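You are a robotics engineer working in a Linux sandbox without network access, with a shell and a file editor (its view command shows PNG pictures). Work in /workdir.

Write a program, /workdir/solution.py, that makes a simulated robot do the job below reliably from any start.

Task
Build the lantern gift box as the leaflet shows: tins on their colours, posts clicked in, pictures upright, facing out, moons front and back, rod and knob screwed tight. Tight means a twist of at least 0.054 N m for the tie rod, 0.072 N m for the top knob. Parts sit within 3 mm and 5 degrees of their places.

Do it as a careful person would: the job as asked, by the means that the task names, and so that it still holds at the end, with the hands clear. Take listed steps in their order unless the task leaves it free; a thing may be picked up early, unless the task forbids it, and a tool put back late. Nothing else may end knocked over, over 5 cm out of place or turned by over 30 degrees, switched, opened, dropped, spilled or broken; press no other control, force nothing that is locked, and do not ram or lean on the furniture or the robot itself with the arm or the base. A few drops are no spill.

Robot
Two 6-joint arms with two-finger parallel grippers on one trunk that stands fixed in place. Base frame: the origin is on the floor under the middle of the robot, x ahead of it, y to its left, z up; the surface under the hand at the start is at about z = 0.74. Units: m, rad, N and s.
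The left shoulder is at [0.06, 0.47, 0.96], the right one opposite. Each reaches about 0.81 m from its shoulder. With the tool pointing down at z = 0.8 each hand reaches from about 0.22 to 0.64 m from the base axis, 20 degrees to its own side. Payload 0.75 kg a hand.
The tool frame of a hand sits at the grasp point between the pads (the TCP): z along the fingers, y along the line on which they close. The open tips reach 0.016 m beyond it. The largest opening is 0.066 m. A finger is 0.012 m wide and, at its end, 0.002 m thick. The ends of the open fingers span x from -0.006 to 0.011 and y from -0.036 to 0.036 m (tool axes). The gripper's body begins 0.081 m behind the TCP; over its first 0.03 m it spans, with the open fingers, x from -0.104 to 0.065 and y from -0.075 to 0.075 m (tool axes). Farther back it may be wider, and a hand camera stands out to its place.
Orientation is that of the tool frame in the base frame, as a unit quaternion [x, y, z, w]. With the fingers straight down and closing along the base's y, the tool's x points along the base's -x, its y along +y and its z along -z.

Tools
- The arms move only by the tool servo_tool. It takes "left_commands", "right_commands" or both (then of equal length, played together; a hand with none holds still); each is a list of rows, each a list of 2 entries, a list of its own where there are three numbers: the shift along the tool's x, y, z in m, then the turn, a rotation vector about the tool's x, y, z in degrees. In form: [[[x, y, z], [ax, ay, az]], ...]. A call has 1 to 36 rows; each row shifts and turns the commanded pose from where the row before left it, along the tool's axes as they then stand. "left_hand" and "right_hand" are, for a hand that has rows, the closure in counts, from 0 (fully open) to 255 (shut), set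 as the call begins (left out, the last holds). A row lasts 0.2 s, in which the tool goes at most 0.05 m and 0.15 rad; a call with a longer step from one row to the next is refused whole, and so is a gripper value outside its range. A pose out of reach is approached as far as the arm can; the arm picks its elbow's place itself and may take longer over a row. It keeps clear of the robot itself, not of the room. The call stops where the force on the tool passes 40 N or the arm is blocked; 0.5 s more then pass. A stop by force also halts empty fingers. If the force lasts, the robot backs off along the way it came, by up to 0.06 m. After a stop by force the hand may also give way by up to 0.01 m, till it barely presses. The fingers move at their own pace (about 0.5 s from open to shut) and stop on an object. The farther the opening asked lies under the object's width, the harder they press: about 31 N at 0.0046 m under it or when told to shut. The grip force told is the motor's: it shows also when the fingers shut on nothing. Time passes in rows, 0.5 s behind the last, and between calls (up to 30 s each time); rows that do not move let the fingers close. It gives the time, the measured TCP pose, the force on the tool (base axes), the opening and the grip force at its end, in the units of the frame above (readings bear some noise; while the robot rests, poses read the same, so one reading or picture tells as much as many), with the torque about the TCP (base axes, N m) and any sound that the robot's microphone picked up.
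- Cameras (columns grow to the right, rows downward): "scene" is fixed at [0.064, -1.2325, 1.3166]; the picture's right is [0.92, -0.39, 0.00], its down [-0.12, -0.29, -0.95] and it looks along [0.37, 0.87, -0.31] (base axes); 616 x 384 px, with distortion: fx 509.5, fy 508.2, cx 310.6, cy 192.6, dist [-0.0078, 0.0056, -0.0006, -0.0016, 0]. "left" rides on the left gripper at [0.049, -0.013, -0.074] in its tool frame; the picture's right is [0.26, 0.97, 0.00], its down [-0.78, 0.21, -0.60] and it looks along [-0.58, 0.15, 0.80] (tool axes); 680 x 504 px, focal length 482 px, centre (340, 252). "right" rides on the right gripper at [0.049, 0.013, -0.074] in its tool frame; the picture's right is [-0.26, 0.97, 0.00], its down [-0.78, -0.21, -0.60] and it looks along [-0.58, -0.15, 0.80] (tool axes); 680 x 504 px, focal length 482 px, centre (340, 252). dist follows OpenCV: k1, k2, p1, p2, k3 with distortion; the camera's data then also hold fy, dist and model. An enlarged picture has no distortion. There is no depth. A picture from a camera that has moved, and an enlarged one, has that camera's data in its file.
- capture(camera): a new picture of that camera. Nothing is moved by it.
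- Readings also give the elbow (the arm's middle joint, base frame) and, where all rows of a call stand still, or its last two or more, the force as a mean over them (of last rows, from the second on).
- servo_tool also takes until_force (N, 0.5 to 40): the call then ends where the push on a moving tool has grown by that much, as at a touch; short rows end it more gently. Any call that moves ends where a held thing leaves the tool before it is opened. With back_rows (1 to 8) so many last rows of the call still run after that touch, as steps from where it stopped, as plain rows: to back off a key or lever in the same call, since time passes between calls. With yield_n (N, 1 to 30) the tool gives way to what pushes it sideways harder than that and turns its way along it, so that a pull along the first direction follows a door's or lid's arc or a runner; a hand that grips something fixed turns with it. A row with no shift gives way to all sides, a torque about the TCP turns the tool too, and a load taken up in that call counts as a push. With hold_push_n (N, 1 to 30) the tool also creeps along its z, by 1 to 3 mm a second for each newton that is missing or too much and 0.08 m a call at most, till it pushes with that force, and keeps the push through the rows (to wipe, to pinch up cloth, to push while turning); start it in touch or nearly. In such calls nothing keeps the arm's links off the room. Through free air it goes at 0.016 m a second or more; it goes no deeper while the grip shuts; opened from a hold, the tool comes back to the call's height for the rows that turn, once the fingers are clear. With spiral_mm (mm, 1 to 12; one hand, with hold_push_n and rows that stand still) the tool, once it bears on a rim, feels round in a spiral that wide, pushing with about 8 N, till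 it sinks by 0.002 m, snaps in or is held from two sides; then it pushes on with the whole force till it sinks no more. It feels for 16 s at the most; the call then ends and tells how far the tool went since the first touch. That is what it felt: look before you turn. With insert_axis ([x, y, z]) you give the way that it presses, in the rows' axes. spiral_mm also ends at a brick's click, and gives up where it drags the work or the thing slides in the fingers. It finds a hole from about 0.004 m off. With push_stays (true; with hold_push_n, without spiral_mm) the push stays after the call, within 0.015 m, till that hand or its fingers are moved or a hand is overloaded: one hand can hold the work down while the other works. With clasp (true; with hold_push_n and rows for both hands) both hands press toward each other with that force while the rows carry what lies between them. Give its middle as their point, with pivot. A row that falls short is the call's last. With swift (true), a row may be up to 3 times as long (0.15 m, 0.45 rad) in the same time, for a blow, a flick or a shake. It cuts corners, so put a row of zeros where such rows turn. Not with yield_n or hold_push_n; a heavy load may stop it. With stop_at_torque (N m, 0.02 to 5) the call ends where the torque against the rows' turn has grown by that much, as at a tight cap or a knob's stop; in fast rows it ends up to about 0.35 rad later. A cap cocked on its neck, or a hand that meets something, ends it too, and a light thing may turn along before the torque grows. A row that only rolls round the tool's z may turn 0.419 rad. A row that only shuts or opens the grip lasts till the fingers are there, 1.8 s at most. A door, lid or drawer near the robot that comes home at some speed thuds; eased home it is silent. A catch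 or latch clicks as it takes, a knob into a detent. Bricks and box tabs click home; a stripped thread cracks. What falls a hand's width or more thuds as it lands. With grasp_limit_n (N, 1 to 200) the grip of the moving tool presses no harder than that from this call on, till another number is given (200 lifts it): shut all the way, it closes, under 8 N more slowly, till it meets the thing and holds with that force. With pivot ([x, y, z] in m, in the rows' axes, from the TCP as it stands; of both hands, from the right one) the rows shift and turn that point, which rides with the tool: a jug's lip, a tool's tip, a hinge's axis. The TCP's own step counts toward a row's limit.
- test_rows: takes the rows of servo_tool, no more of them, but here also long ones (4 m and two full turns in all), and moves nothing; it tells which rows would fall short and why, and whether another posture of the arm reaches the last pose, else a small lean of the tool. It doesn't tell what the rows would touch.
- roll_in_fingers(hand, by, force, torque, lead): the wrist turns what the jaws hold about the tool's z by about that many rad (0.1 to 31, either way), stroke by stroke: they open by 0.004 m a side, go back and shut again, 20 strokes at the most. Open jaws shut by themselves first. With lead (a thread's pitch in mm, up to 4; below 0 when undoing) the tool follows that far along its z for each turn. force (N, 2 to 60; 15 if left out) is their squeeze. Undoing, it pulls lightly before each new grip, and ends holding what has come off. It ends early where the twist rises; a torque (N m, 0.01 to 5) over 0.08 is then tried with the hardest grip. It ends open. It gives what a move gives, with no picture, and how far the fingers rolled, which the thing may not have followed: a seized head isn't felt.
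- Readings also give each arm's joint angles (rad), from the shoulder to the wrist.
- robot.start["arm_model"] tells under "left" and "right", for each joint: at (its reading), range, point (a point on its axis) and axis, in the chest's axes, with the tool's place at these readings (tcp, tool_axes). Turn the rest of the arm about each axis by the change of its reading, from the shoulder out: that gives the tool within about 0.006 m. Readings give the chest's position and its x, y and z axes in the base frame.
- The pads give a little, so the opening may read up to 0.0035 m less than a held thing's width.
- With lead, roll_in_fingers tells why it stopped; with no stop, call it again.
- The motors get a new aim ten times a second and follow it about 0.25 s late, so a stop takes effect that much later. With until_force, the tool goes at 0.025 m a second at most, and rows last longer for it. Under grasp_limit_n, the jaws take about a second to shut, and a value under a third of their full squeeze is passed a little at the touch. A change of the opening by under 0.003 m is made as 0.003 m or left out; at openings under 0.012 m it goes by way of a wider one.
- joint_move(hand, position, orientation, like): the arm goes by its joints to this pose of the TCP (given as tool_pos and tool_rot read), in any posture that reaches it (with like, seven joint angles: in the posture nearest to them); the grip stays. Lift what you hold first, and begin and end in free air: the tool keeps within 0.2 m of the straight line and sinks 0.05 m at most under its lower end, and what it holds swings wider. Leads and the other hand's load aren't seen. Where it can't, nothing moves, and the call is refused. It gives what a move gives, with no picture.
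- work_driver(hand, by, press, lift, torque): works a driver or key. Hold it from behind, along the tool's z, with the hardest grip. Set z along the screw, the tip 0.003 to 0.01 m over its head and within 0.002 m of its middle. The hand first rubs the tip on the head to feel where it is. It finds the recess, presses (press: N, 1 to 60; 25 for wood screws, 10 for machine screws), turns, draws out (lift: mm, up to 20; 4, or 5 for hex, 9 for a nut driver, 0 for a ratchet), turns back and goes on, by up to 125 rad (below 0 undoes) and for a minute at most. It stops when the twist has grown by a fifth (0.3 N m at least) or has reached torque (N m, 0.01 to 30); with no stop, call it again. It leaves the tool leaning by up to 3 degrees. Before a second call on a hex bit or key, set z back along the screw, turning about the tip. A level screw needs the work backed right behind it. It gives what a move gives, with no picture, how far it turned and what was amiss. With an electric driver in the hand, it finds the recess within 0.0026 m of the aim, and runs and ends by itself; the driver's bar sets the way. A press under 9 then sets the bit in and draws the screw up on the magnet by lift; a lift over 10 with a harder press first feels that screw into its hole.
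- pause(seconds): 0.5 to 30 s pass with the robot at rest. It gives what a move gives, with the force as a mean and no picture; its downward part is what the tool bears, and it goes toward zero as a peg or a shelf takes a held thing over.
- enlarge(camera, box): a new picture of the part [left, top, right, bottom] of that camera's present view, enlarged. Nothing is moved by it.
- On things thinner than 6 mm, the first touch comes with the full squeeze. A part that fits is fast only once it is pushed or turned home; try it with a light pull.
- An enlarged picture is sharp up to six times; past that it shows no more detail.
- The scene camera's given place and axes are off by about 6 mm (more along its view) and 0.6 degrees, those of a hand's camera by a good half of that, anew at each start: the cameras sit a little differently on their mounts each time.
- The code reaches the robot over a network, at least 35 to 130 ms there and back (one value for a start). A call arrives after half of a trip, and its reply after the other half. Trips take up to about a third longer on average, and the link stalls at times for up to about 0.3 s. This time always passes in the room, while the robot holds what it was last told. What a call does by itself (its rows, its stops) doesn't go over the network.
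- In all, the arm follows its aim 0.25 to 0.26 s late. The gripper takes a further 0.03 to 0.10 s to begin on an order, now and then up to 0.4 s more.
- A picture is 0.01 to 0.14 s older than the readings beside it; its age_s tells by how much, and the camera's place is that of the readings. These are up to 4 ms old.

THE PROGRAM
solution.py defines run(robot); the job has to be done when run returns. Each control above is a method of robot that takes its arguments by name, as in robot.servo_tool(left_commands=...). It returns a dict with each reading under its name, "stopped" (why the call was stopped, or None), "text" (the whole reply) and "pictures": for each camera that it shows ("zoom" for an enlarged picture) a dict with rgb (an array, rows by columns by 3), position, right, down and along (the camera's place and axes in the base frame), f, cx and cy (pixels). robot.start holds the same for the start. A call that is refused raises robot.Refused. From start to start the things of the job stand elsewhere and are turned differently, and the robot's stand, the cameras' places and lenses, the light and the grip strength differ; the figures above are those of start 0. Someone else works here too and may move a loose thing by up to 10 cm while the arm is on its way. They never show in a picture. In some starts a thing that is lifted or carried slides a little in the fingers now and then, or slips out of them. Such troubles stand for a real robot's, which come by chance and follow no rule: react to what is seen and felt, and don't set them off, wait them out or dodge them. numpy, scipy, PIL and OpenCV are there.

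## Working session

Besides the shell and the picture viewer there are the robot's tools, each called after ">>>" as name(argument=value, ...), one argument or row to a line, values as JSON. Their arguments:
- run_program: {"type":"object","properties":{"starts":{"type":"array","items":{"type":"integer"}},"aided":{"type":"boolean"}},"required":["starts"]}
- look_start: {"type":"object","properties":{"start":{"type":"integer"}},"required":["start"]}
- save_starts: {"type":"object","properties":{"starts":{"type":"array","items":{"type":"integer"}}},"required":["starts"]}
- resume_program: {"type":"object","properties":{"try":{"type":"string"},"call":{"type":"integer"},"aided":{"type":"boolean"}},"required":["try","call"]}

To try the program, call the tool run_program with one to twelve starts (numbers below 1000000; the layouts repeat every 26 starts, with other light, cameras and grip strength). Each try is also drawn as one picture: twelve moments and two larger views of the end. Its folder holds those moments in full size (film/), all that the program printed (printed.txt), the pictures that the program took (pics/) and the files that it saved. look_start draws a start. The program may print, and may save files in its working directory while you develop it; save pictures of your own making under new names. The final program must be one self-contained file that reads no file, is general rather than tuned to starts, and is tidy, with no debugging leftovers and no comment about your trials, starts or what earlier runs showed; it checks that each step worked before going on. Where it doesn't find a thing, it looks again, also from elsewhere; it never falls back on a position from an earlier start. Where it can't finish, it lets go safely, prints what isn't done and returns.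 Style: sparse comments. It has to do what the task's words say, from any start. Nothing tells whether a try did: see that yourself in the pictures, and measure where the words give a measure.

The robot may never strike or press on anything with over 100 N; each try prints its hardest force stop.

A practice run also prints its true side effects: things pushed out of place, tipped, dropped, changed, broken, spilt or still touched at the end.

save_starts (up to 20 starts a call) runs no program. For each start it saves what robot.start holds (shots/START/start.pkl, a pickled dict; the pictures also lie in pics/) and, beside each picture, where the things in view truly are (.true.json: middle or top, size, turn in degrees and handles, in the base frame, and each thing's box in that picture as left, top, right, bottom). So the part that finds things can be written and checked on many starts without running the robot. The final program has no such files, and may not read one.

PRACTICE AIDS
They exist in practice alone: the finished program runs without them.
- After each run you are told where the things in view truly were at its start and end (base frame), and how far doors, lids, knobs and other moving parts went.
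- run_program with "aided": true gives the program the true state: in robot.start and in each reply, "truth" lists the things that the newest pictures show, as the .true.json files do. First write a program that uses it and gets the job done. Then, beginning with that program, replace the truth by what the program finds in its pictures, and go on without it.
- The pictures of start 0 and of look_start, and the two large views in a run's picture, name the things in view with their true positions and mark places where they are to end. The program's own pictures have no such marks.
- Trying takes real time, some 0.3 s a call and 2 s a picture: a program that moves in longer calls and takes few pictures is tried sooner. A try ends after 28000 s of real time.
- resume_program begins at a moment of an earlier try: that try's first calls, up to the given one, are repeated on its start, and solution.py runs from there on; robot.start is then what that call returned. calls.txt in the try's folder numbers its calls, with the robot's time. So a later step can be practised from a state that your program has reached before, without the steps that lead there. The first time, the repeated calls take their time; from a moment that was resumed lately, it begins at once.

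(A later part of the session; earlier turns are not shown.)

```bash
cd /workdir && cat src/g_job.py | tail -n +361; cat src/h_run.py
```

```text
            for push in (1.2, 2.2, 3.2):
                if mouth.push(0, 0, -dip - 0.5, 0, lean, force=(push, 0, -1.5))[0] > -1.5:
                    break
            if norm(mouth.state[:2]) < 7:
                mouth.push(0, 0, -dip - 1, 0, 0.7 * lean, force=(1.5, 0, -3.5), wait=False)
                mouth.push(0, aside, -dip - 2, force=(1.5, 0, -3.5), wait=False)
                for sway in ((0, -2), (2, 0), (-2, 0), (0, 2), (0, -3.5)):
                    state = mouth.push(0, aside, -8, *sway, force=(0.8, 0, -3))
                    if norm(state[:2]) > 10:
                        break
                    if state[2] < -5:
                        return mouth
                    aside = np.clip(aside - 0.25 * state[1], -4, 4)
            mouth.withdraw(20)
        raise Trouble(f"the {part.name} doesn't go in")

    def place_tin(self, i):
        arm, tin = self.left, self.tins[i]
        if tin.parent is self.base:
            return
        grips = [(tilt - 2 * depth, frame(EZ * (TIN_HEIGHT - depth) * MM, aim(heading * DEG, tilt * DEG)))
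                 for heading in (-60, -30, 0, 30) for tilt in (5, 15, 25) for depth in (12, 22)]
        places = [self.base.pose @ level(*self.wells[i], k * np.pi / 4) for k in range(8)]
        self.hold(arm, tin, [(*grip, place) for grip in grips for place in places], 0.056, (0.04, 0.1), 0.05)
        mouth = self.lead_in(arm, tin, WELL_DEPTH, [rot(EZ * k * np.pi / 4) @ (20, 0, 0) for k in range(8)], 10, 4)
        mouth.push(0, 0, -WELL_DEPTH, force=(0, 0, -2))
        self.watch(arm, tin)
        note("   seen", mouth.state)  #dbg
        if norm(mouth.state[:2]) > 3.5 or mouth.state[2] > 3 - WELL_DEPTH:
            raise Trouble("a tin doesn't sink into its well")
        self.release(arm, tin, 0.05, 0.06)

    def place_post(self, i):
        arm, post = self.left, self.posts[i]
        if post.parent is not self.base:
            sockets = [np.array(corner) * MM for corner in square(SOCKET, DECK - TENON)]
            socket = max((p for p in sockets if all(norm(other.T[:3, 3] - p) > 0.01 for other in self.posts[:i])),
                         key=lambda p: apply(self.base.pose, p) @ [0.2, 1, 0])
            grips = [(tilt + h / 3, frame(EZ * h * MM, aim(heading * DEG, tilt * DEG)))
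                     for heading in (-90, 0, 90) for tilt in (0, 5, 12, 20, 28) for h in (90, 110, 125)]
            places = [self.base.pose @ level(*socket, k * np.pi / 2) for k in range(4)]
            self.hold(arm, post, [(*grip, place) for grip in grips for place in places], 0.034, (0.045, 0.08))
            mouth = self.lead_in(arm, post, TENON, square(5.9, 0), 15, 2.4)
            arm.snapped = False
            for force in (8, 13, 18, 23, 28):
                if mouth.push(0, 0, -TENON, force=(0, 0, -force))[2] < -TENON - 4 or arm.snapped:
                    break
            note("   snapped", arm.snapped, force, mouth.state)  #dbg
            post.fast = arm.snapped
            if not post.fast:
                self.watch(arm, post)
                if norm(mouth.state[:2]) > 3 or mouth.state[2] > -7:
                    raise Trouble("a post doesn't sink into its socket")
            self.release(arm, post, 0.034, 0.17 - post.grip[2, 3])
        if not post.fast:
            self.press_home(arm, post)

    def press_home(self, arm, post):
        """Presses on a post's top with the shut fingers till it clicks."""
        top, R = apply(post.pose, EZ * POST_HEIGHT * MM), (post.pose @ post.grip)[:3, :3]
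        T = frame(top - R @ FINGERTIP, R)
        self.travel(arm, arm.solve(shifted(T, EZ * 0.02), np.zeros(6)))
        arm.grip(0.0)
        arm.settle(shifted(T, EZ * 0.008), top + EZ * 0.008, (1, 1, 3), 4)
        arm.snapped = False
        arm.follow(arm.line(T, 0.003), touching=True)
        for force in (8, 14, 20, 26, 32):
            if arm.snapped or arm.follow([arm.solve(T) + arm.strain(-force * EZ, top)], touching=True):
                break
        note("   pressed", arm.snapped, force, arm.force, untwist(inv(T) @ arm.pose) / spread(1, 1))  #dbg
        arm.ease()
        arm.lift(0.025)
        post.fast = arm.snapped
        if not post.fast:
            raise Trouble("a post doesn't click")

    def seek(self, mouth):
        """Rubs a held nut over the end of its screw till it drops on."""
        arm, part = mouth.arm, mouth.part
        for attempt in range(6):
            self.mind(arm, part)
            mouth.hover(0, 0, 3)
            mouth.push(0, 0, 0, wait=False)
            depth = mouth.push(0, 0, -0.5, force=(0, 0, -2))[2]
            for n, x in enumerate((0, 0.8, 1.6, 0, -0.8, -1.6)):
                if depth > -1.3:
                    depth = mouth.push(x, 2.5 * (-1) ** n, -1, force=(0, 0.7 * (-1) ** n, -2), step=1.5)[2]
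            mouth.push(0, 0, -2.5, force=(0, 0, -5 if depth < -1.3 else -2))
            self.mind(arm, part, 0.007)
            note("   seen", mouth.state)  #dbg
            if -6 < mouth.state[2] < -1.8 and norm(mouth.state[:2]) < 2.5:
                part.parent, part.T, arm.load = self.base, part.goal, None
                return
            mouth.withdraw(8)
        raise Trouble(f"the {part.name} doesn't find its thread")

    def screw(self, arm, part, free_run, tight, squeeze=200):
        """Screws a part down; near its seat in short strokes, since slipping fingers soon wander off it."""
        height, twists = (part.pose @ part.grip)[2, 3] + 0.006, []

        def centre(within):
            arm.settle(frame((*self.base.place[:2], height), aim(yaw_of(arm.pose @ frame(R=aim(0).T)))), within=(within, within, 4), tries=3)
        while len(twists) < 32:
            turn, before = min(2.7 - arm.wound, max(0.45, free_run - part.turned)), arm.wound
            if turn > 0.5:
                if arm.roll(turn, turn / (2 * np.pi) * MM, 0.2, stop_at_torque=0.04):
                    free_run = min(free_run, part.turned + 6)
                else:
                    part.drags.append(arm.torque[2])
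            else:
                arm.roll(turn, 0.0, 0.06)
                twists.append(arm.torque[2] - np.median(part.drags or [0.1]))
            part.turned += arm.wound - before
            note("   turned", round(part.turned, 2), arm.torque[2], arm.opening, np.array(twists[-1:]))  #dbg
            arm.grip(part.width + 0.02)
            if len(twists) > 3 and np.mean(twists[-4:]) > 0.8 * tight and sorted(twists)[-2] > 1.3 * tight:
                break
            if arm.wound > 2.1:
                centre(3)
                arm.roll(-2.7 - arm.wound)
            centre(1.3)
            arm.grip(0.0, squeeze)
            if arm.opening < 0.4 * part.width:
                raise Missing(part, "isn't between the fingers")
            arm.follow([arm.q + arm.strain(-4 * EZ, arm.pose[:3, 3])], touching=True, still=0)
        else:
            arm.grip(part.width + 0.02)
            if np.mean(twists[-12:]) < 0.7 * tight:
                raise Trouble(f"the {part.name} doesn't get tight")
        arm.lift(part.shape.skin[:, 2].max() + 0.025 - part.grip[2, 3])
        if not self.seated(arm.mate, part):
            raise Missing(part, "isn't in its place")

    def place_rod(self):
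        arm, rod = self.left, self.rod
        if rod.parent is self.base:
            self.grasp(arm, rod, rod.grip, 0.034)
        else:
            square_on, foot = wrap(yaw_of(self.base.T), np.pi / 2), apply(self.base.pose, EZ * DECK * MM)
            options = [(h / 3, frame(EZ * h * MM, aim(heading * DEG)), level(*foot, square_on - heading * DEG))
                       for heading in range(-180, 180, 15) for h in (162, 175, 190)]
            self.hold(arm, rod, options, 0.034, (0.035, 0.08))
            mouth = Mouth(arm, rod, self.base, (0, 0, 0), STUD, square_on - yaw_of(self.base.pose @ rod.goal))
            self.travel(arm, arm.solve(mouth.tool(0, 0, 75), np.zeros(6)))
            self.observe(arm, [mouth.pose[:3, 3] + np.array(p) * MM for z in (2, 20, 40) for p in square(4, z)], [mouth.tool(0)])
            self.mind(arm, rod)
            mouth.hover(0, 0, 14)
            self.seek(mouth)
        self.screw(arm, rod, 35, 0.054)

    @staticmethod
    def edge_grip(offset, tilt, depth):
        """On a panel's top edge, the hand tilted in the panel's plane."""
        return frame(np.array([0, offset, PANEL_HEIGHT - depth]) * MM, aim(-np.pi / 2, tilt * DEG))

    def find_grooves(self, mouth, tip):
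        """One low corner of the panel finds its groove first, then the other."""
        mouth.hover(-2, 0, 4, 0, tip)
        mouth.push(-2, 0, 0, 0, tip, wait=False)
        if not any(mouth.push(-2, y, -2, 0, tip, force=(0, 0.25 * y, -2), step=1.5)[2] < -2.5 for y in (0, 2.5, -2.5)):
            return False
        if not any(mouth.push(0.5, y, -7, 0, tip, force=(1.2, 0.2 * y, -1.5), step=1.5)[0] > -2 for y in (0, 2.5, -2.5)):
            return False
        for yaw in (0, 1.5, -1.5, 2.5, -2.5):
            state = mouth.push(0.5, 0, -9, 0, 0.5, yaw, force=(1.0, 0, -2), step=1.0)
            if state[2] + 2.1 * state[4] < -3:
                break
        self.watch(mouth.arm, mouth.part)
        x, y, z, _, tip, yaw = mouth.state
        note("   seen", mouth.state)  #dbg
        return (max(z, z + 2.1 * tip) < -2 and max(abs(x), abs(y), abs(y - 2.1 * yaw)) < 5
                and mouth.push(0, 0, -18, force=(0, 0, -1.5), step=5)[2] < -13)

    def slot_panel(self, arm, panel):
        depth, tip = POST_HEIGHT - TENON, 3.0
        mouth = max((Mouth(arm, panel, self.base, (0, y, 0), depth) for y in (-60.4, 60.4)),
                    key=lambda m: self.ease_of(arm, [m.tool(-2, 0, 24, 0, tip)]))
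        self.travel(arm, arm.solve(mouth.tool(-2, 0, 24, 0, tip), np.zeros(6)))
        points = [apply(mouth.pose, np.array([x, y, z]) * MM) for x in (5, -10, -110, -126) for y in (-4, 4) for z in (2, 40)]
        self.observe(arm, points, [mouth.tool(0, 0, 10), mouth.tool(0, 0, -depth)], False)
        for attempt in range(4):
            self.mind(arm, panel)
            if self.find_grooves(mouth, tip):
                break
            mouth.withdraw(12)
        else:
            raise Trouble("a panel doesn't find its grooves")
        mouth.glide((-35, -55, -75, -95, -112, 5 - depth))
        self.watch(arm, panel)
        note("   seen", mouth.state)  #dbg
        if mouth.state[2] > 10 - depth or norm(mouth.state[:2]) > 8:
            raise Trouble("a panel sticks in its grooves")
        self.release(arm, panel, 0.03, 0.05)

    def place_panel(self, i):
        arm, panel = self.left, self.panels[i]
        if panel.parent is self.base:
            return
        if arm.load is None:
            sides = [frame(R=R) @ frame(np.array([-SOCKET, 0, DECK]) * MM) for R in quarters()]
            sides = [T for T in sides if (abs(T[:3, 0] @ self.front) > 0.5) == (panel in self.moons)
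                     and not any(other.parent is self.base and np.allclose(other.T, T) for other in self.panels)]
            panel.goal = min(sides, key=lambda T: apply(self.base.pose @ T, (0, 0, 0)) @ [-1, 1, 0])
            panel.grip = None
            options = [((offset == 0) * 5 - depth, self.edge_grip(offset, tilt, depth), None) for offset in (0, 20, 40) for tilt in (25, 35, 45) for depth in (9, 16)]
            self.bring_rack(panel, [G for _, G, _ in options])
            self.take(arm, panel, options, 0.04, (0.028, 0), axial=True)
        place = self.base.pose @ panel.goal

        def ease(G):
            return self.ease_of(arm, [shifted(place @ G, EZ * h) for h in (0.003, 0.157)], [panel], 0.012)
        if panel.grip is None or ease(panel.grip) == -np.inf:
            grips = [(depth, self.edge_grip(offset, tilt, depth)) for offset in (-15, 0, 15) for tilt in (-35, -25, 25, 35, 45, 52) for depth in (9, 16)]
            panel.grip = max(grips, key=lambda g: 0.25 * g[0] + ease(g[1]))[1]
        note("   side", place[:3, 3], panel.grip[:3, 3] / MM, panel.grip[:3, 2])  #dbg
        if self.has_slid(panel):
            self.regrip(arm, panel)
        self.slot_panel(arm, panel)

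    def place_roof(self, roof, size, rest):
        """Threads a roof over the rod, down to what it rests on, so many mm above the deck."""
        arm, depth, (_, _, eave, _, foot, _) = self.right, ROD_HEIGHT - rest, size
        if roof.parent is self.base:
            return
        if arm.load is None and roof.grip is None:
            self.find_roofs([roof])
        goal, opening, turns = frame(EZ * (DECK + rest - eave) * MM), roof.width + 0.02, [frame(R=R) for R in quarters()]
        options = [(tilt, A @ frame(EZ * (foot + 17) * MM, aim(0, tilt * DEG)), self.base.pose @ goal @ B)
                   for A in turns for B in turns for tilt in range(5, 35, 5)]
        self.hold(arm, roof, options, opening, (0.06, (depth + 25) * MM))
        mouth = Mouth(arm, roof, self.base, (0, 0, eave), depth, 0.0)
        self.travel(arm, arm.solve(mouth.tool(0, 0, eave + 16), np.zeros(6)))
        points = [self.base.place + np.array(p) * MM for z in (DECK + 70, DECK + 135, DECK + ROD_HEIGHT + 20) for p in square(80, z)]
        self.observe(arm, points, [mouth.tool(0, 0, 20), mouth.tool(0, 0, -depth)], False)
        for attempt in range(4):
            self.mind(arm, roof)
            mouth.hover(0, 0, 4)
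            if mouth.wiggle(-6, -3.5) and mouth.wiggle(-26, -21.5):
                break
            mouth.withdraw(10)
        else:
            raise Trouble(f"the {roof.name} doesn't go over the rod")
        rim = eave - depth
        mouth.glide(np.linspace(-26, rim + 6, int(depth / 20) + 1)[1:])
        for attempt in range(3):
            self.watch(arm, roof)
            if mouth.state[2] > rim + 16:
                raise Trouble(f"the {roof.name} sticks on the rod")
            mouth.last = np.r_[mouth.state, 0, 0, 0]
            if any(mouth.push(0, 0, rim - 3, 0, 0, yaw, force=(0, 0, -1.5), step=1.5)[2] < rim - 2 for yaw in (0, 1, -1, 2, -2, 3, -3)):
                mouth.push(0, 0, -depth, force=(0, 0, -3))
            self.watch(arm, roof)
            note("   seen", mouth.state)  #dbg
            if mouth.state[2] < 2.5 - depth:
                break
            arm.ease()
            arm.lift(0.005, step=0.004, still=2)
        else:
            raise Trouble(f"the {roof.name} doesn't settle")
        self.release(arm, roof, opening, (depth - foot + 30) * MM)

    def stand_knob(self):
        """Takes the lying knob with the hand tilted one way, and stands it on the table with the hand tilted the other."""
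        arm, knob = self.right, self.knob
        middle, axis = apply(knob.T, KNOB_MIDDLE), knob.T[:3, 2]
        side = unit(np.cross(EZ, axis))
        R = np.c_[np.cross(side, axis), side, axis]
        knob.T = frame(middle - R @ KNOB_MIDDLE, R)

        def grip(tilt, roll):
            R = aim(0, tilt * DEG, roll)
            return frame(KNOB_MIDDLE - 0.009 * R[:, 2], R)
        spots = [level(0.31, y, TABLE, yaw * DEG) for y in (-0.27, -0.35) for yaw in range(0, 360, 30)]
        options = [(0, G, spot) for G in (grip(52, 0), grip(40, np.pi)) for spot in spots]
        lying = [level(0.36, -0.3, TABLE + 0.0144, yaw * DEG) @ frame(R=rot(EY * np.pi / 2)) @ frame(-KNOB_MIDDLE) for yaw in (-45, 0, 60, 120)]
        options += [(200, grip(90, roll), place) for roll in (0, np.pi) for place in lying]
        knob.grip = None
        self.put_down(arm, knob, self.take(arm, knob, options, 0.056, (0.05, 0.04))[1])

    def place_knob(self):
        arm, knob = self.right, self.knob
        if knob.parent is self.base:
            self.grasp(arm, knob, knob.grip, 0.056)
        else:
            if knob not in self.things:
                self.find_knob()
            if arm.load is not None and knob.grip is None:
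                self.put_down(arm, knob, knob.origin)
            for attempt in range(4):
                if arm.load is None and knob.T[2, 2] < 0.9:
                    self.stand_knob()
                    if not self.study_knob(apply(knob.T, KNOB_MIDDLE)):
                        raise Missing(knob)
            if arm.load is None:
                if knob.T[2, 2] < 0.9:
                    raise Trouble("the knob won't stand")
                knob.T = frame(apply(knob.T, KNOB_MIDDLE) - KNOB_MIDDLE)
            square_on, foot = wrap(yaw_of(self.base.T), np.pi / 2), apply(self.base.pose, EZ * (DECK + KNOB_SEAT) * MM)
            options = [(0, frame(EZ * 0.028, aim(heading * DEG)), level(*foot, square_on - heading * DEG)) for heading in range(-180, 180, 15)]
            self.hold(arm, knob, options, 0.056, (0.04, 0.025))
            mouth = Mouth(arm, knob, self.base, (0, 0, 0), ROD_HEIGHT - KNOB_SEAT, square_on - yaw_of(self.base.pose @ knob.goal))
            self.travel(arm, arm.solve(mouth.tool(0, 0, 16), np.zeros(6)))
            self.observe(arm, [mouth.pose[:3, 3] + np.array(p) * MM for z in (-30, -5, 20) for p in square(16, z)], [mouth.tool(0)], False)
            self.seek(mouth)
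        self.screw(arm, knob, 39, 0.072, 14)
class Lantern(Job):
    done = 0

    def steps(self):
        step = functools.partial
        return [("finding the rack", self.survey_rack), ("finding the base", self.survey_base),
                ("finding the roofs", step(self.find_roofs, self.roofs)), ("the base", self.place_base),
                *[(f"the {colour} tin", step(self.place_tin, i)) for i, colour in enumerate(COLOURS)],
                *[(f"post {i + 1}", step(self.place_post, i)) for i in range(4)],
                ("the tie rod", self.place_rod),
                *[(f"panel {n + 1}", step(self.place_panel, i)) for n, i in enumerate((1, 0, 3, 2))],
                ("the large roof", step(self.place_roof, self.roofs[0], LARGE_ROOF, 130)),
                ("the small roof", step(self.place_roof, self.roofs[1], SMALL_ROOF, 174)),
                ("the top knob", self.place_knob), ("putting the rack back", self.return_rack)]

    def recover(self):
        """Gets the hands clear and finds what has gone astray."""
        for arm in self.arms:
            arm.ease()
            if arm.load is None and arm.opening < 0.05:
                arm.grip(arm.opening + 0.016)
            self.back_off(arm)
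        while self.astray:
            body = self.astray[-1]
            if body in (self.base, self.rack):
                self.relocate(body)
            else:
                self.find_part(body)
            self.astray.remove(body)

    def persist(self, step):
        """Tries a step till it works, looking from other places each time; gives the last trouble if it never does."""
        self.stray, self.astray, last = 0.0, [], None
        for attempt in range(10):
            try:
                if attempt:
                    self.stray = self.dice.uniform(-18, 18) if attempt > 1 else 0.0
                    self.recover()
                if self.done > 3:
                    self.place_base(0.018)
                step()
                return None
            except Exception as trouble:
                last = trouble
                note("RETRY", trouble if isinstance(trouble, Trouble) else "CRASH " + repr(trouble), [f"{f.name}:{f.lineno}" for f in __import__("traceback").extract_tb(trouble.__traceback__)][1:])  #dbg
                if isinstance(trouble, Missing) and trouble.body not in self.astray:
                    self.astray.append(trouble.body)
        return last

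    def let_go(self, arm):
        """Puts what the hand holds back where it came from, and clears the hand."""
        self.astray = []
        self.recover()
        if arm.load is not None:
            part = arm.load
            self.put_down(arm, part, part.origin)
            self.recover()
        self.rest(arm)

    def build(self):
        steps = self.steps()
        while self.done < len(steps):
            note("STEP", self.done, steps[self.done][0])  #dbg
            trouble = self.persist(steps[self.done][1])
            if trouble:
                print(f"Stopped because {trouble}. Not done: {', '.join(name for name, _ in steps[self.done:])}.")
                break
            self.done += 1
            save(self, f"step{self.done}")  #dbg
        for arm in self.arms:
            try:
                self.let_go(arm)
            except Exception as trouble:
                print(f"The {arm.side} hand isn't parked because {trouble}.")


def run(robot):
    Lantern(robot).build()
```

```bash
cd /workdir && cat src/e_cell.py; cat src/c_parts.py
```

```text
# ---------------------------------------------------------------- moving about and looking

class Cell:
    """Both arms and the things around them."""

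    def __init__(self, robot):
        self.left, self.right = self.arms = Arm(robot, "left"), Arm(robot, "right")
        self.left.mate, self.right.mate = self.right, self.left
        self.calibration = Calibration(self.arms)
        self.room = Body("room", room_shape())
        self.things = []
        self.dice, self.stray = np.random.default_rng(0), 0.0

    @property
    def scene(self):
        return [self.room] + self.things + self.left.bodies + self.right.bodies

    def gap(self, arm, q, ignore=(), opening=None, limit=0.03, load=True, ghosts=()):
        """How near the arm, at these joint angles, and its load come to anything else."""
        T, points, axes = arm.chain.walk(q)
        hand = arm.hand.shape if opening is None else hand_shape(round(opening / MM))
        clouds = [apply(T, hand.skin), apply(T @ arm.camera.T, arm.camera.shape.skin)]
        if load and arm.load is not None:
            clouds.append(apply(T @ arm.load.T, arm.load.shape.skin))
        clouds += [apply(pose, link.shape.skin[::3]) for pose, link in zip(arm.link_poses(points, axes), arm.links)]
        others = [b for b in [*self.things, self.room, *arm.mate.bodies, *ghosts] if b is not arm.load and b not in ignore]
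        poses = [b.pose for b in others]
        middles = np.array([apply(pose, b.shape.ball[0]) for b, pose in zip(others, poses)])
        radii = np.array([b.shape.ball[1] for b in others])
        for P in clouds:
            lo, hi = P.min(0), P.max(0)
            limit = min(limit, lo[2] - TABLE)
            apart = np.linalg.norm(np.maximum(0, np.maximum(lo - middles, middles - hi)), axis=1) - radii
            for i in np.flatnonzero(apart < limit + 0.02):
                more = 0.015 if others[i] in arm.mate.bodies or others[i] in ghosts else 0.0
                limit = others[i].shape.gap(apply(inv(poses[i]), P), limit + more) - more
        return limit

    def room_for(self, body, pose, limit):
        """How near a body would come to other things at this pose."""
        return min(other.shape.gap(apply(inv(other.pose) @ pose, body.shape.skin), limit)
                   for other in self.things + [self.room] if not other.rides_on(body))

    def whim(self):
        """Breaks near ties another way each time that a step is tried again."""
        return 0.15 * self.stray * self.dice.uniform()

    def route(self, arm, goal, margin=0.022):
        """A joint path to the goal that keeps clear of everything."""
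        start = arm.q
        ends = [(arm.chain.pose(q)[:3, 3], self.gap(arm, q)) for q in (start, goal)]
        if min(self.gap(arm, goal, self.things), 0.01) < min(self.gap(arm, goal, self.things + arm.mate.bodies), 0.01):
            return None

        def leg(a, b):
            n = int(np.abs((b - a) * [0.6, 0.6, 0.5, 0.3, 0.3, 0.14]).sum() / 0.03) + 1
            return [a + (b - a) * (k + 1) / n for k in range(n)]

        @functools.lru_cache(None)
        def free(a, b):
            path = leg(np.array(a), np.array(b))
            for q in path[1::2] + path[::2]:
                p = arm.chain.pose(q)[:3, 3]
                need = min([margin] + [gap - 0.3 * abs(gap) - 0.001 + 0.15 * norm((p - end) * [1, 1, 0.2]) for end, gap in ends])
                if self.gap(arm, q, limit=margin + 1e-6) < need:
                    return False
            return True

        def raised(q, height, aside=(0, 0, 0)):
            T = shifted(arm.chain.pose(q), EZ * height + aside)
            inward = unit((arm.chain.shoulder - T[:3, 3]) * [1, 1, 0])
            upright = frame(T[:3, 3], swing(T[:3, 2], -EZ) @ T[:3, :3])
            for back, righted in itertools.product(np.arange(0, 0.2, 0.01), (0, 0.5, 1) if arm.chain.stretch(T) < 0.9 else (0,)):
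                found = arm.chain.solve(shifted(blend(T, upright, righted), inward * back), q[5])
                if found is not None:
                    return found
            return q

        def ways():
            yield []
            heights = (0, 0.05, 0.1, 0.16, 0.23)
            for a, b in sorted(itertools.product(heights, heights), key=sum)[1:]:
                yield [raised(q, h) for q, h in ((start, a), (goal, b)) if h]
            for n in range(240):
                (a, b, c), asides = self.dice.choice(heights, 3), self.dice.normal(0, 0.09, (3, 3)) * [1, 1, 0]
                middle = raised(start + self.dice.uniform() * (goal - start), c, asides[2])
                yield [raised(start, a, asides[0] * a * n / 30), middle, raised(goal, b, asides[1] * b * n / 30)]

        for vias in ways():
            stops = [start] + vias + [goal]
            if all(free(tuple(a), tuple(b)) for a, b in zip(stops, stops[1:])):
                return list(zip(stops, stops[1:]))
        return None

    def back_off(self, arm):
        """Lifts the hand, and what it holds, straight up till it is clear."""
        path = [arm.q]
        while len(path) < 22 and self.gap(arm, path[-1], arm.mate.bodies) < 0.011:
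            q = arm.chain.solve(shifted(arm.pose, EZ * 0.01 * len(path)), arm.q[5], 0.99)
            if q is None:
                break
            path.append(q)
        if len(path) > 1:
            arm.follow(path[1:], still=2)

    def rest(self, arm):
        goal = arm.solve(frame((0.3, 0.4 * arm.sign, 1.08), aim(-0.2 * arm.sign)), np.zeros(6))
        if np.abs(goal - arm.q).max() > 0.08:
            self.travel(arm, goal, 0, False)

    def travel(self, arm, goal, still=3, make_way=True):
        if goal is arm.q:
            return
        legs, path = self.route(arm, goal), []
        if legs is None and make_way:
            self.rest(arm.mate)
            legs = self.route(arm, goal) or self.route(arm, goal, 0.012)
        if legs is None:
            raise Trouble(f"no free way for the {arm.side} arm")
        for a, b in legs:
            poses = [arm.chain.pose(a + (b - a) * s) for s in np.linspace(0, 1, 7)]
            n = int(6 * max(np.linalg.norm(untwist(inv(A) @ B).reshape(2, 3) / [[0.04], [0.125]], axis=1).max()
                            for A, B in zip(poses, poses[1:]))) + 1
            path += [a + (b - a) * (k + 1) / n for k in range(n)] + [b]
        if arm.follow(path, still=still):
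            raise Trouble(f"the {arm.side} arm met something on its way")

    def viewpoint(self, arm, points, azimuths, distances=(0.27,), tilts=(10, 0, 25, 40), hidden=(), ghosts=(), stay=False):
        """Joint angles from which the arm's camera sees most of the points, for the first azimuths that serve."""
        points = np.reshape(points, (-1, 3))
        hand = Body("hand", arm.hand.shape)
        lens = View({"rgb": np.zeros((504, 680, 3), np.uint8), "f": 482.0, "cx": 340.0, "cy": 252.0}, Body("lens", None, arm.camera.T, hand))
        blockers = [b for b in [hand, self.room, *self.things, *arm.mate.bodies] if b not in hidden and b is not arm.load]
        options = [(0.0, arm.q)] if stay and norm(arm.camera.place - points.mean(0)) < max(distances) else []
        for (i, azimuth), (j, distance), (k, tilt) in itertools.product(*map(enumerate, (azimuths, distances, tilts))):
            R = aim((azimuth + self.stray) * DEG, tilt * DEG)
            q = arm.chain.solve(frame(points.mean(0) - R @ apply(arm.camera.T, EZ * distance), R), 0.0, 0.97)
            if q is not None:
                options.append((0.05 + 0.15 * i / len(azimuths) + 0.04 * j + 0.01 * k, q))
        best = (-np.inf, None)
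        for cost, q in sorted(options, key=lambda o: o[0]):
            if 1 - cost > best[0]:
                hand.T = arm.chain.pose(q)
                score = (lens.clear(points, blockers, margin=0.002) & lens.inside(lens.project(points), 35)).mean() - cost
                if score > best[0] and self.gap(arm, q, ghosts=ghosts) >= 0.022:
                    best = (score, q)
        if best[1] is None:
            raise NoView(f"the {arm.side} hand finds no place to look from")
        note("   viewpoint", round(best[0], 2), best[1] is arm.q, (arm.chain.pose(best[1]) @ arm.camera.T)[:3, 2:].T)  #dbg
        return best[1]

    def candidates(self, views, body, scene, stances, region, step, count=3):
        """The poses within a region where the pictures' colours suit the body, and what stands in it, best."""
        parts = [part for part in self.family(body) if part is not body] + [body]
        marks = [(colour, apply(inv(body.pose) @ part.pose, P), weight) for part in parts for colour, P, weight in part.shape.marks]
        if not marks:
            return
        (x0, x1), (y0, y1) = region
        places = np.array(list(itertools.product(np.arange(x0, x1, step), np.arange(y0, y1, step), [0.0])))
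        others = [other for other in scene if other not in parts]
        score = sum(view.scan(marks, others, stances, places, TABLE + 0.03) for view in views) / len(views)
        for other in others:
            if other in self.things:
                score[:, other.shape.distances(apply(inv(other.pose), places + EZ * (TABLE + 0.02))) < 0.4 * body.shape.ball[1]] = -1
        for _ in range(count):
            k, i = np.unravel_index(score.argmax(), score.shape)
            note("   candidate", body.name, round(score[k, i], 2), places[i] + stances[k][:3, 3], round(yaw_of(stances[k]) / DEG))  #dbg
            if score[k, i] < 0.15:
                return
            yield shifted(stances[k], places[i])
            score[:, np.linalg.norm(places - places[i], axis=1) < 3 * step] = -1

    def sift(self, views, part, colour, scene, count=4):
        """Scores and poses of a part, in any posture, where the pictures show its colour within its outline and not around it."""
        dice, middle, (P, weight) = self.dice, part.shape.ball[0], part.shape.probes
        corners = np.vstack([hull.points for hull in part.shape.hulls]) - middle
        frees = [view.unhidden([body for body in scene if body is not part], TABLE + 0.036) for view in views]

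        def floor(R):
            return TABLE - (R[:, 2] @ corners.T).min(1)

        def rate(R, p, blur):
            points, height = P @ R.transpose(0, 2, 1) + p[:, None], p[:, 2] - floor(R)
            votes = [view.sample(view.project(points), free * view.vote(colour, blur)) @ weight for view, free in zip(views, frees)]
            return np.mean(votes, 0) - 20 * np.maximum(-height, 0) - 4 * np.maximum(height - 0.032, 0)
        seeds = []
        for view, free in zip(views, frees):
            chance = np.maximum(free * view.vote(colour), 1e-9).ravel().astype(float)
            rows, columns = np.unravel_index(dice.choice(len(chance), 6000, p=chance / chance.sum()), free.shape)
            R = Rotation.from_euler("ZY", np.c_[dice.uniform(0, 360, 6000), dice.uniform(-30, 200, 6000).clip(0, 90)], True).as_matrix()
            seeds.append((R, view.onto(np.c_[columns, rows], (floor(R) + dice.choice([0, 0.029], 6000))[:, None])))
        R, p = (np.concatenate(x) for x in zip(*seeds))
        best = np.argsort(-rate(R, p, 6))[:200]
        for scale in np.geomspace(12, 1.5, 14):
            R, p = np.repeat(R[best], 30, 0), np.repeat(p[best], 30, 0)
            step = dice.normal(0, spread(scale, scale), (len(p), 6)) * (dice.random((len(p), 6)) < 0.4) * (np.arange(len(p)) % 30 > 0)[:, None]
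            R, p = R @ Rotation.from_rotvec(step[:, 3:]).as_matrix(), p + (R @ step[:, :3, None])[..., 0]
            score = rate(R, p, max(2, scale / 2))
            best = score.reshape(-1, 30).argmax(1) + np.arange(0, len(p), 30)
        found = []
        for i in best[np.argsort(-score[best])]:
            T = frame(p[i] - R[i] @ middle, R[i])
            if score[i] > 0.08 and len(found) < count and all(norm(p[i] - apply(other, middle)) > 0.02 for _, other in found):
                found.append((score[i], T))
        return found

    def align(self, view, body, targets, scene, reach):
        """Turns a body about the camera so that the targets' edges lie roughly on the picture's."""
        rolls = np.arange(-6, 7, 1.5) * DEG if reach > 45 else (0.0,)
        shift, roll = view.slide(targets, scene, reach, rolls)
        turn = rot(np.array([-shift[1], shift[0], 0]) / view.f) @ rot(EZ * roll)
        camera = view.camera.pose
        body.T = rigid(body.T @ inv(body.pose) @ camera @ frame(R=turn) @ inv(camera) @ body.pose)

    def sight(self, arm, view, body, targets, reach=15, least=0.5, hidden=()):
        """Measures a landmark from the camera and hands that to the calibration."""
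        before, scene = body.T.copy(), [other for other in self.scene if other not in hidden]
        self.align(view, body, targets, scene, reach)
        loose = Loose(body, 20, 5, inv(body.pose) @ arm.camera.pose)
        fit = Fit([view], targets, [loose], scene, (12, 8, 5, 3, 2))
        hits, share = fit.support()
        good = hits > 60 and share > least
        note("   sight", arm.side, body.name, hits, round(share, 2), untwist(inv(before) @ body.T) / spread(1, 1))  #dbg
        snap(view, targets, scene, "sight")  #dbg
        moved = norm(body.place - before[:3, 3]) > (np.inf, 0.03, 0.008)[min(self.calibration.count(arm, body), 2)]
        if good and not moved:
            self.calibration.add(arm, body, fit.covariance(body))
        body.T = before
        if good and moved:
            raise Missing(body)
        return good

    def measure_mount(self, arm, views):
        """Finds the camera's place on the hand from where the open fingers show."""
        before, starts = arm.camera.T, []
        for depth in np.arange(-0.012, 0.013, 0.004):
            arm.camera.T = arm.mount @ frame(EZ * depth)
            shift = np.median([view.slide([arm.hand], [], 60)[0] for view in views], 0)
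            starts.append(arm.camera.T @ frame(np.r_[-shift / views[0].f * (0.1 - depth), 0]))
        loose = Loose(arm.camera, (3.5, 3.5, 5), 0.35)
        fit = best_fit(views, [arm.hand], [loose], [], starts, (8, 5, 3, 2, 1.5), 3)
        note("   mount", arm.side, untwist(inv(arm.mount) @ arm.camera.T) / spread(1, 1), fit.support(), fit.fits)  #dbg
        if fit.support()[1] > 0.8:
            self.calibration.mounts[arm] = arm.camera.T.copy(), fit.covariance(arm.camera) + np.diag(spread(0.3, 0.1) ** 2)
        else:
            arm.camera.T = before

    def look(self, arm, points, azimuths, distances, tilts=(10, 0, 25, 40), hidden=(), keep=False):
        self.travel(arm, self.viewpoint(arm, points, azimuths, distances, tilts, hidden), still=4)
        return arm.capture(keep)

    def choose(self, arm, part, options, opening, lift, release=None, good=0.007):
        """Of the options (cost, tool pose on the part, place for the part), the cheapest that the arm reaches with room to spare."""
        known = {}

        def hover(pose):
            """Around a lying part the fingertips may come right down to the table."""
            return 0.006 if pose[2, 2] < 0.5 else 0.0

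        def check(T, low, height, opening, ignore=()):
            key = T.tobytes()
            if key not in known:
                poses = [arm.chain.solve(shifted(T, EZ * h), 0.0, 0.98) for h in (low, height)]
                known[key] = None
                if all(q is not None for q in poses):
                    strain = 8 * abs(poses[0][3]) + 5 * abs(poses[0][5]) + 500 * max(0, arm.chain.stretch(shifted(T, EZ * height)) - 0.95)
                    known[key] = strain, functools.cache(lambda: min(self.gap(arm, q, [*ignore, *arm.mate.bodies], opening, good, load=False)
                                                                     for q in (poses[0], (3 * poses[0] + poses[1]) / 4)))
            return known[key]

        ranked = []
        for cost, G, place in options:
            pick = check(part.pose @ G, hover(part.pose), lift[0], opening)
            put = pick and (place is None and (0.0, lambda: good) or check(place @ G, hover(place), lift[1], release or opening, (part,)))
            if put:
                ranked.append((cost + pick[0] + put[0], pick[1], put[1], G, place))
        best = (np.inf, None)
        for cost, pick, put, G, place in sorted(ranked, key=lambda o: o[0]):
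            if cost >= best[0]:
                break
            if cost + 10000 * (good - pick()) < best[0]:
                room = min(pick(), put())
                cost += 10000 * (good - room) + 1000 * (room < 0.001)
                if room > 0.001 - 0.0003 * abs(self.stray) and cost < best[0]:
                    best = (cost, (G, place))
                    chosen = (round(cost), round(room / MM, 1), len(ranked))  #dbg
        if best[1] is None:
            raise NoGrip(f"no way to take the {part.name}")
        note("   choose", part.name, chosen, "pick z", (part.pose @ best[1][0])[:3, 2], "at", best[1][0][:3, 3] / MM)  #dbg
        return best[1]

    def family(self, body, but=()):
        return [other for other in self.things if other.rides_on(body) and other.name not in but]

    def watch(self, arm, part, floor=0.0):
        """Fits a held part and the box to both hands' pictures, also on the guess that either has slid; gives how well the part fits."""
        views, base, scene = [arm.mate.capture(), arm.capture()], self.base, self.scene
        self.calibration.forget(base)
        base.T = level(*base.place, yaw_of(base.T))
        box, before = self.family(base, ("tin", "panel")), (part.T, base.T)
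        in_hand = Loose(part, (4, 0.8, 4), (1.2, 4, 0.8), inv(part.T) @ frame(EZ * 0.008))
        on_table = [Loose(base, (3, 3, 1), (0.2, 0.2, 2)), Loose(arm.mate.hand, 1, 0.2)]
        best_fit(views, box, on_table, scene, [base.T] + on_table[0].guesses(views, box, scene, (14, 14, 0), (0, 0, 7), 7))
        starts = [part.T] + in_hand.guesses(views, [part], scene, (7, 0, 7), (0, 6, 0), 6, 2)
        part.T = shifted(part.T, arm.pose[2, :3] * -0.008)
        starts += in_hand.guesses(views, [part], scene, (16, 0, 16), (0, 20, 0), 10, 3)
        lowest = (base.pose @ part.goal)[2, 3] + floor - 0.003
        best_fit(views, [part], [in_hand], scene, starts, possible=lambda: part.place[2] > lowest)
        fit = Fit(views, [part] + box, [in_hand] + on_table, scene, (5, 3, 2))
        box_share, part_share = fit.support(box)[1], fit.support([part])[1]
        self.stats = [fit.support([part], v) for v in views], fit.support([part]), fit.support(box), best_fit.fits  #dbg
        note("   watch", part.name, [(h, round(s, 2)) for b in ([part], box) for v in views for h, s in [fit.support(b, v)]], best_fit.fits, untwist(before[0] @ inv(part.T)) / spread(1, 1), untwist(inv(before[1]) @ self.base.T) / spread(1, 1))  #dbg
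        for view in views: snap(view, [part] + box, self.scene, "watch")  #dbg
        arm.mate.update()
        if box_share < 0.3:
            part.T, base.T = before
            raise Missing(base)
        return part_share
# ---------------------------------------------------------------- the kit and the grippers (mm)

TABLE = 0.74
FEET = 0.002  # under the base (m)
CORNERS = ((1, 1), (-1, 1), (-1, -1), (1, -1))
DECK, WELL, WELL_DEPTH, SOCKET, STUD = 30.0, 29.0, 14.0, 66.0, 9.5
TIN_HEIGHT, POST_HEIGHT, TENON, ROD_HEIGHT, PANEL_HEIGHT = 84.0, 144.0, 14.0, 214.0, 128.0
KNOB_HEIGHT, KNOB_SEAT, RACK_TOP, TRAY_TOP = 35.5, 204.0, 27.0, 9.0
KNOB_MIDDLE = EZ * 0.02  # of its head (m)
FINGERTIP = np.array([0.0033, 0.0, 0.0141])  # in the tool frame (m)
# half width of eaves and skirt, height of eaves, half width, foot and top of the collar
LARGE_ROOF, SMALL_ROOF = (93.9, 80, 8.2, 21.8, 29.9, 52.0), (53.8, 27, 5.3, 15.8, 21.0, 35.1)
BLOSSOMS = ((-2.25, 38.7), (-22.5, 48.65), (24.6, 51.0), (0.0, 78.85), (-26.9, 99.15))
TIN_SLOTS = [(-75, y, 17) for y in (-102, -34, 34, 102)]
POST_SLOTS = [(0, y, 13) for y in (-104, -52, 0, 52)]
ROD_SLOT = (0, 104, 5)
PANEL_SLOTS = [(x, y, 11) for x in (80, 140) for y in (-68, 68)]


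def square(half, z, x=0.0, y=0.0):
    return [(x + a * half, y + b * half, z) for a, b in CORNERS]


def quarters():
    return [rot(EZ * k * np.pi / 2) for k in range(4)]


def ring(half, z, n=4):
    return [R @ (half, t, z) for R in quarters() for t in np.linspace(-half, half, n, endpoint=False)]


def column(z0, z1, n):
    return [(0, 0, z) for z in np.linspace(z0, z1, n)]


def base_shape():
    S = Shape().box((-85, -85, 0), (85, 85, DECK))
    S.mark("red", ring(78, DECK) + ring(55, DECK, 2)).mark("red", ring(100, DECK / 2), -1)
    S.mark("red", square(WELL, DECK - WELL_DEPTH), -3).mark("vivid", square(WELL, DECK - WELL_DEPTH), 6)
    S.outline(square(85, DECK), EZ, RED)
    for R in quarters():
        S.line(R @ (85, -85, 0), R @ (85, 85, 0), EZ, R @ EX, contrast=RED)
        S.line(R @ (85, 85, 0), R @ (85, 85, DECK), R @ (-1, -1, 0), R @ EX, R @ EY, RED)
    for a, b in CORNERS:
        S.outline(square(6.25, DECK, a * SOCKET, b * SOCKET), EZ, RED, hole=True)
        S.circle(np.array([a * WELL, b * WELL, DECK]), 20.73, RED, hole=True)
    return S.lathe([(3, DECK), (3, DECK + 8), (2, DECK + 9)], GOLD)


def rack_shape():
    S = Shape().box((-110, -140, 0), (170, 140, RACK_TOP), ANY)
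    for x, y, _ in TIN_SLOTS:
        S.circle(np.array([x, y, RACK_TOP]), 21.5, ANY, hole=True)
    return S


def tin_shape():
    S = Shape().lathe([(20, 0.4), (20, TIN_HEIGHT - 0.4)], ANY).mark("vivid", square(9, TIN_HEIGHT) + column(40, 60, 2))
    S.circle(EZ * (TIN_HEIGHT - 0.4), 19.7, ANY, rim=True)
    S.circle(EZ * 0.4, 19.7, ANY, normal=-EZ, rim=True)
    return S.band(20.1, 21.2, 23.4).band(20.1, 63.3, 65.5)


def post_shape():
    S = Shape().box((-8.87, -8.87, TENON), (8.87, 8.87, POST_HEIGHT - 0.15), DARK)
    S.box((-5.87, -5.87, 0.15), (5.87, 5.87, TENON), GOLD).mark("dark", column(50, 130, 6))
    for R in quarters():
        S.line(R @ (5.25, -2.4, POST_HEIGHT), R @ (5.25, 2.4, POST_HEIGHT), R @ -EX, EZ, contrast=GOLD)
        for s in (-1, 1):
            S.line(R @ (2.4, 2.4 * s, POST_HEIGHT), R @ (5.25, 2.4 * s, POST_HEIGHT), R @ EY * -s, EZ, contrast=GOLD)
            S.line(R @ (8.9, 2.35 * s, TENON + 2), R @ (8.9, 2.35 * s, POST_HEIGHT - 2), R @ EY * -s, R @ (0.06, s, 0), R @ (-1, s, 0), GOLD)
    return S


def rod_shape():
    S = Shape().lathe([(5.9, 0), (5.9, 197.5), (3, 201.5)], ANY).lathe([(2.9, 201.5), (2.9, 212.5)], GOLD)
    S.circle(EZ * 0, 5.7, ANY, normal=-EZ, rim=True)
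    S.circle(EZ * (ROD_HEIGHT - 0.5), 2, GOLD, rim=True)
    return S.mark("gold", column(50, 190, 8))


def panel_shape(picture=None):
    S = Shape().box((-1.5, -60.4, 0), (1.5, 60.4, PANEL_HEIGHT), ANY)

    def arc(y, z, r, angles, contrast):
        out = np.c_[0 * angles, np.cos(angles * DEG), np.sin(angles * DEG)]
        S.samples((-1.5, y, z) + r * out, np.cross(EX, out), -out, -EX, ANY, contrast)
    for s in (-1, 1):
        S.line((-1.5, 56.3 * s, 2), (-1.5, 56.3 * s, PANEL_HEIGHT - 2), EY * s, -EX, contrast=GOLD)
    if picture == "blossoms":
        for (y, z), petal in itertools.product(BLOSSOMS, range(36, 360, 72)):
            arc(y + 5.4 * np.cos(petal * DEG), z + 5.4 * np.sin(petal * DEG), 4.2, petal + np.linspace(-55, 55, 7), RED)
        return S
    if picture == "moon":
        arc(-2.25, 82.3, 27, np.arange(0, 360, 2), WARM)
    for half, margin, hole in ((53, 4.5, False), (51.3, 6.2, True)):
        S.outline([(-1.5, a * half, margin if b < 0 else PANEL_HEIGHT - margin) for a, b in CORNERS], -EX, WARM, hole)
    return S


def roof_shape(half, skirt, eave, collar, foot, top):
    S = Shape().solid(square(half, eave) + square(half, eave + 3.8) + square(collar, 0.7 * foot + 0.3 * eave))
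    S.box((-collar, -collar, eave), (collar, collar, top)).box((-skirt, -skirt, 0), (skirt, skirt, eave))
    for R in quarters():
        out = R @ EX
        S.line(R @ (half, -half, eave + 3.8), R @ (half, half, eave + 3.8), -out, EZ + 0.12 * out, contrast=RED)
        S.line(R @ (half, -half, eave), R @ (half, half, eave), EZ, out, contrast=WARM)
        S.line(R @ (collar, -collar, foot), R @ (collar, collar, foot), EZ, out, contrast=GOLD)
        S.line(R @ (collar, -collar, top), R @ (collar, collar, top), -EZ, out, contrast=GOLD)
        S.line(R @ (collar, collar, foot), R @ (collar, collar, top), R @ (-1, -1, 0), out, R @ EY, GOLD)
    S.outline(square(6.85, top), EZ, RED, hole=True)
    return S.mark("red", ring(half - 7, eave + 4) + ring(collar + 14, foot - 8, 2)).mark("red", ring(half + 9, eave), -1)


def knob_shape():
    S = Shape().lathe([(10.8, 0.2), (10.8, 13.6)], GOLD).lathe([(14.4, 13.6), (14.4, 26.2), (1.5, KNOB_HEIGHT)], GOLD)
    S.circle(EZ * 0.2, 10.8, GOLD, normal=-EZ, rim=True)
    S.circle(EZ * 13.6, 14.4, GOLD, normal=-EZ, rim=True)
    S.circle(EZ * 26.2, 14.4, GOLD, rim=True)
    return S.mark("gold", column(3, 30, 4) + square(6, 20)).mark("gold", ring(24, 17, 2) + column(-20, 54, 2), -0.6)


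@functools.lru_cache(None)
def hand_shape(opening):
    """Fingers and gripper body in the tool frame."""
    S = Shape()
    for s in (-1, 1):
        def at(*p):
            return (np.reshape(p, (-1, 3)) + [0, opening / 2, 0]) * [1, s, 1]
        A, B, C, E, F = at(8.2, -0.4, 14.1, -1.5, -0.4, 14.1, -20.85, 5, -38.5, 8.05, 2.35, 14.1, 18.6, 24.9, -38.5)
        S.solid(np.vstack([A, B, C, E, F, at(-1.5, 2.3, 14.1, 18.6, 5, -38.5, -20.8, 25, -38.5,
                                             -30, 8, -65, -30, 28, -65, 19, 8, -81, 19, 28, -81, -26, 8, -81, -26, 28, -81)]))
        S.solid(np.vstack([at(x, y, z) for y in (6, 28) for x, z in ((17, -38), (26, -44), (30, -53), (27, -63), (17, -67))]))
        for a, b, share in ((A, B, 1), (B, C, 0.6), (E, F, 0.5)):
            S.line(a, a + share * (b - a), (A + B + C + F) / 4 - a, 0.5 * EX - EZ, contrast=DARK)
    S.box((-24, -76, -103), (24, 76, -81)).box((-30, -32, -215), (40, 32, -103))
    return S.box((-105, -26, -145), (-30, 26, -86)).box((24, -22, -106), (62, 22, -88))


def camera_shape():
    return Shape().box((-9, -9, -19), (9, 9, -1))


def link_shape():
    return Shape().box((-35, -35, -25), (35, 35, 330))


def room_shape():
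    """The robot's stand, the leaflet with the wall behind it, and the end of the table that others use."""
    S = Shape().box((-300, -800, 600), (178, 800, 836)).box((750, -800, 600), (1000, 800, 1300))
    return S.box((280, 520, 600), (750, 900, 900))
```

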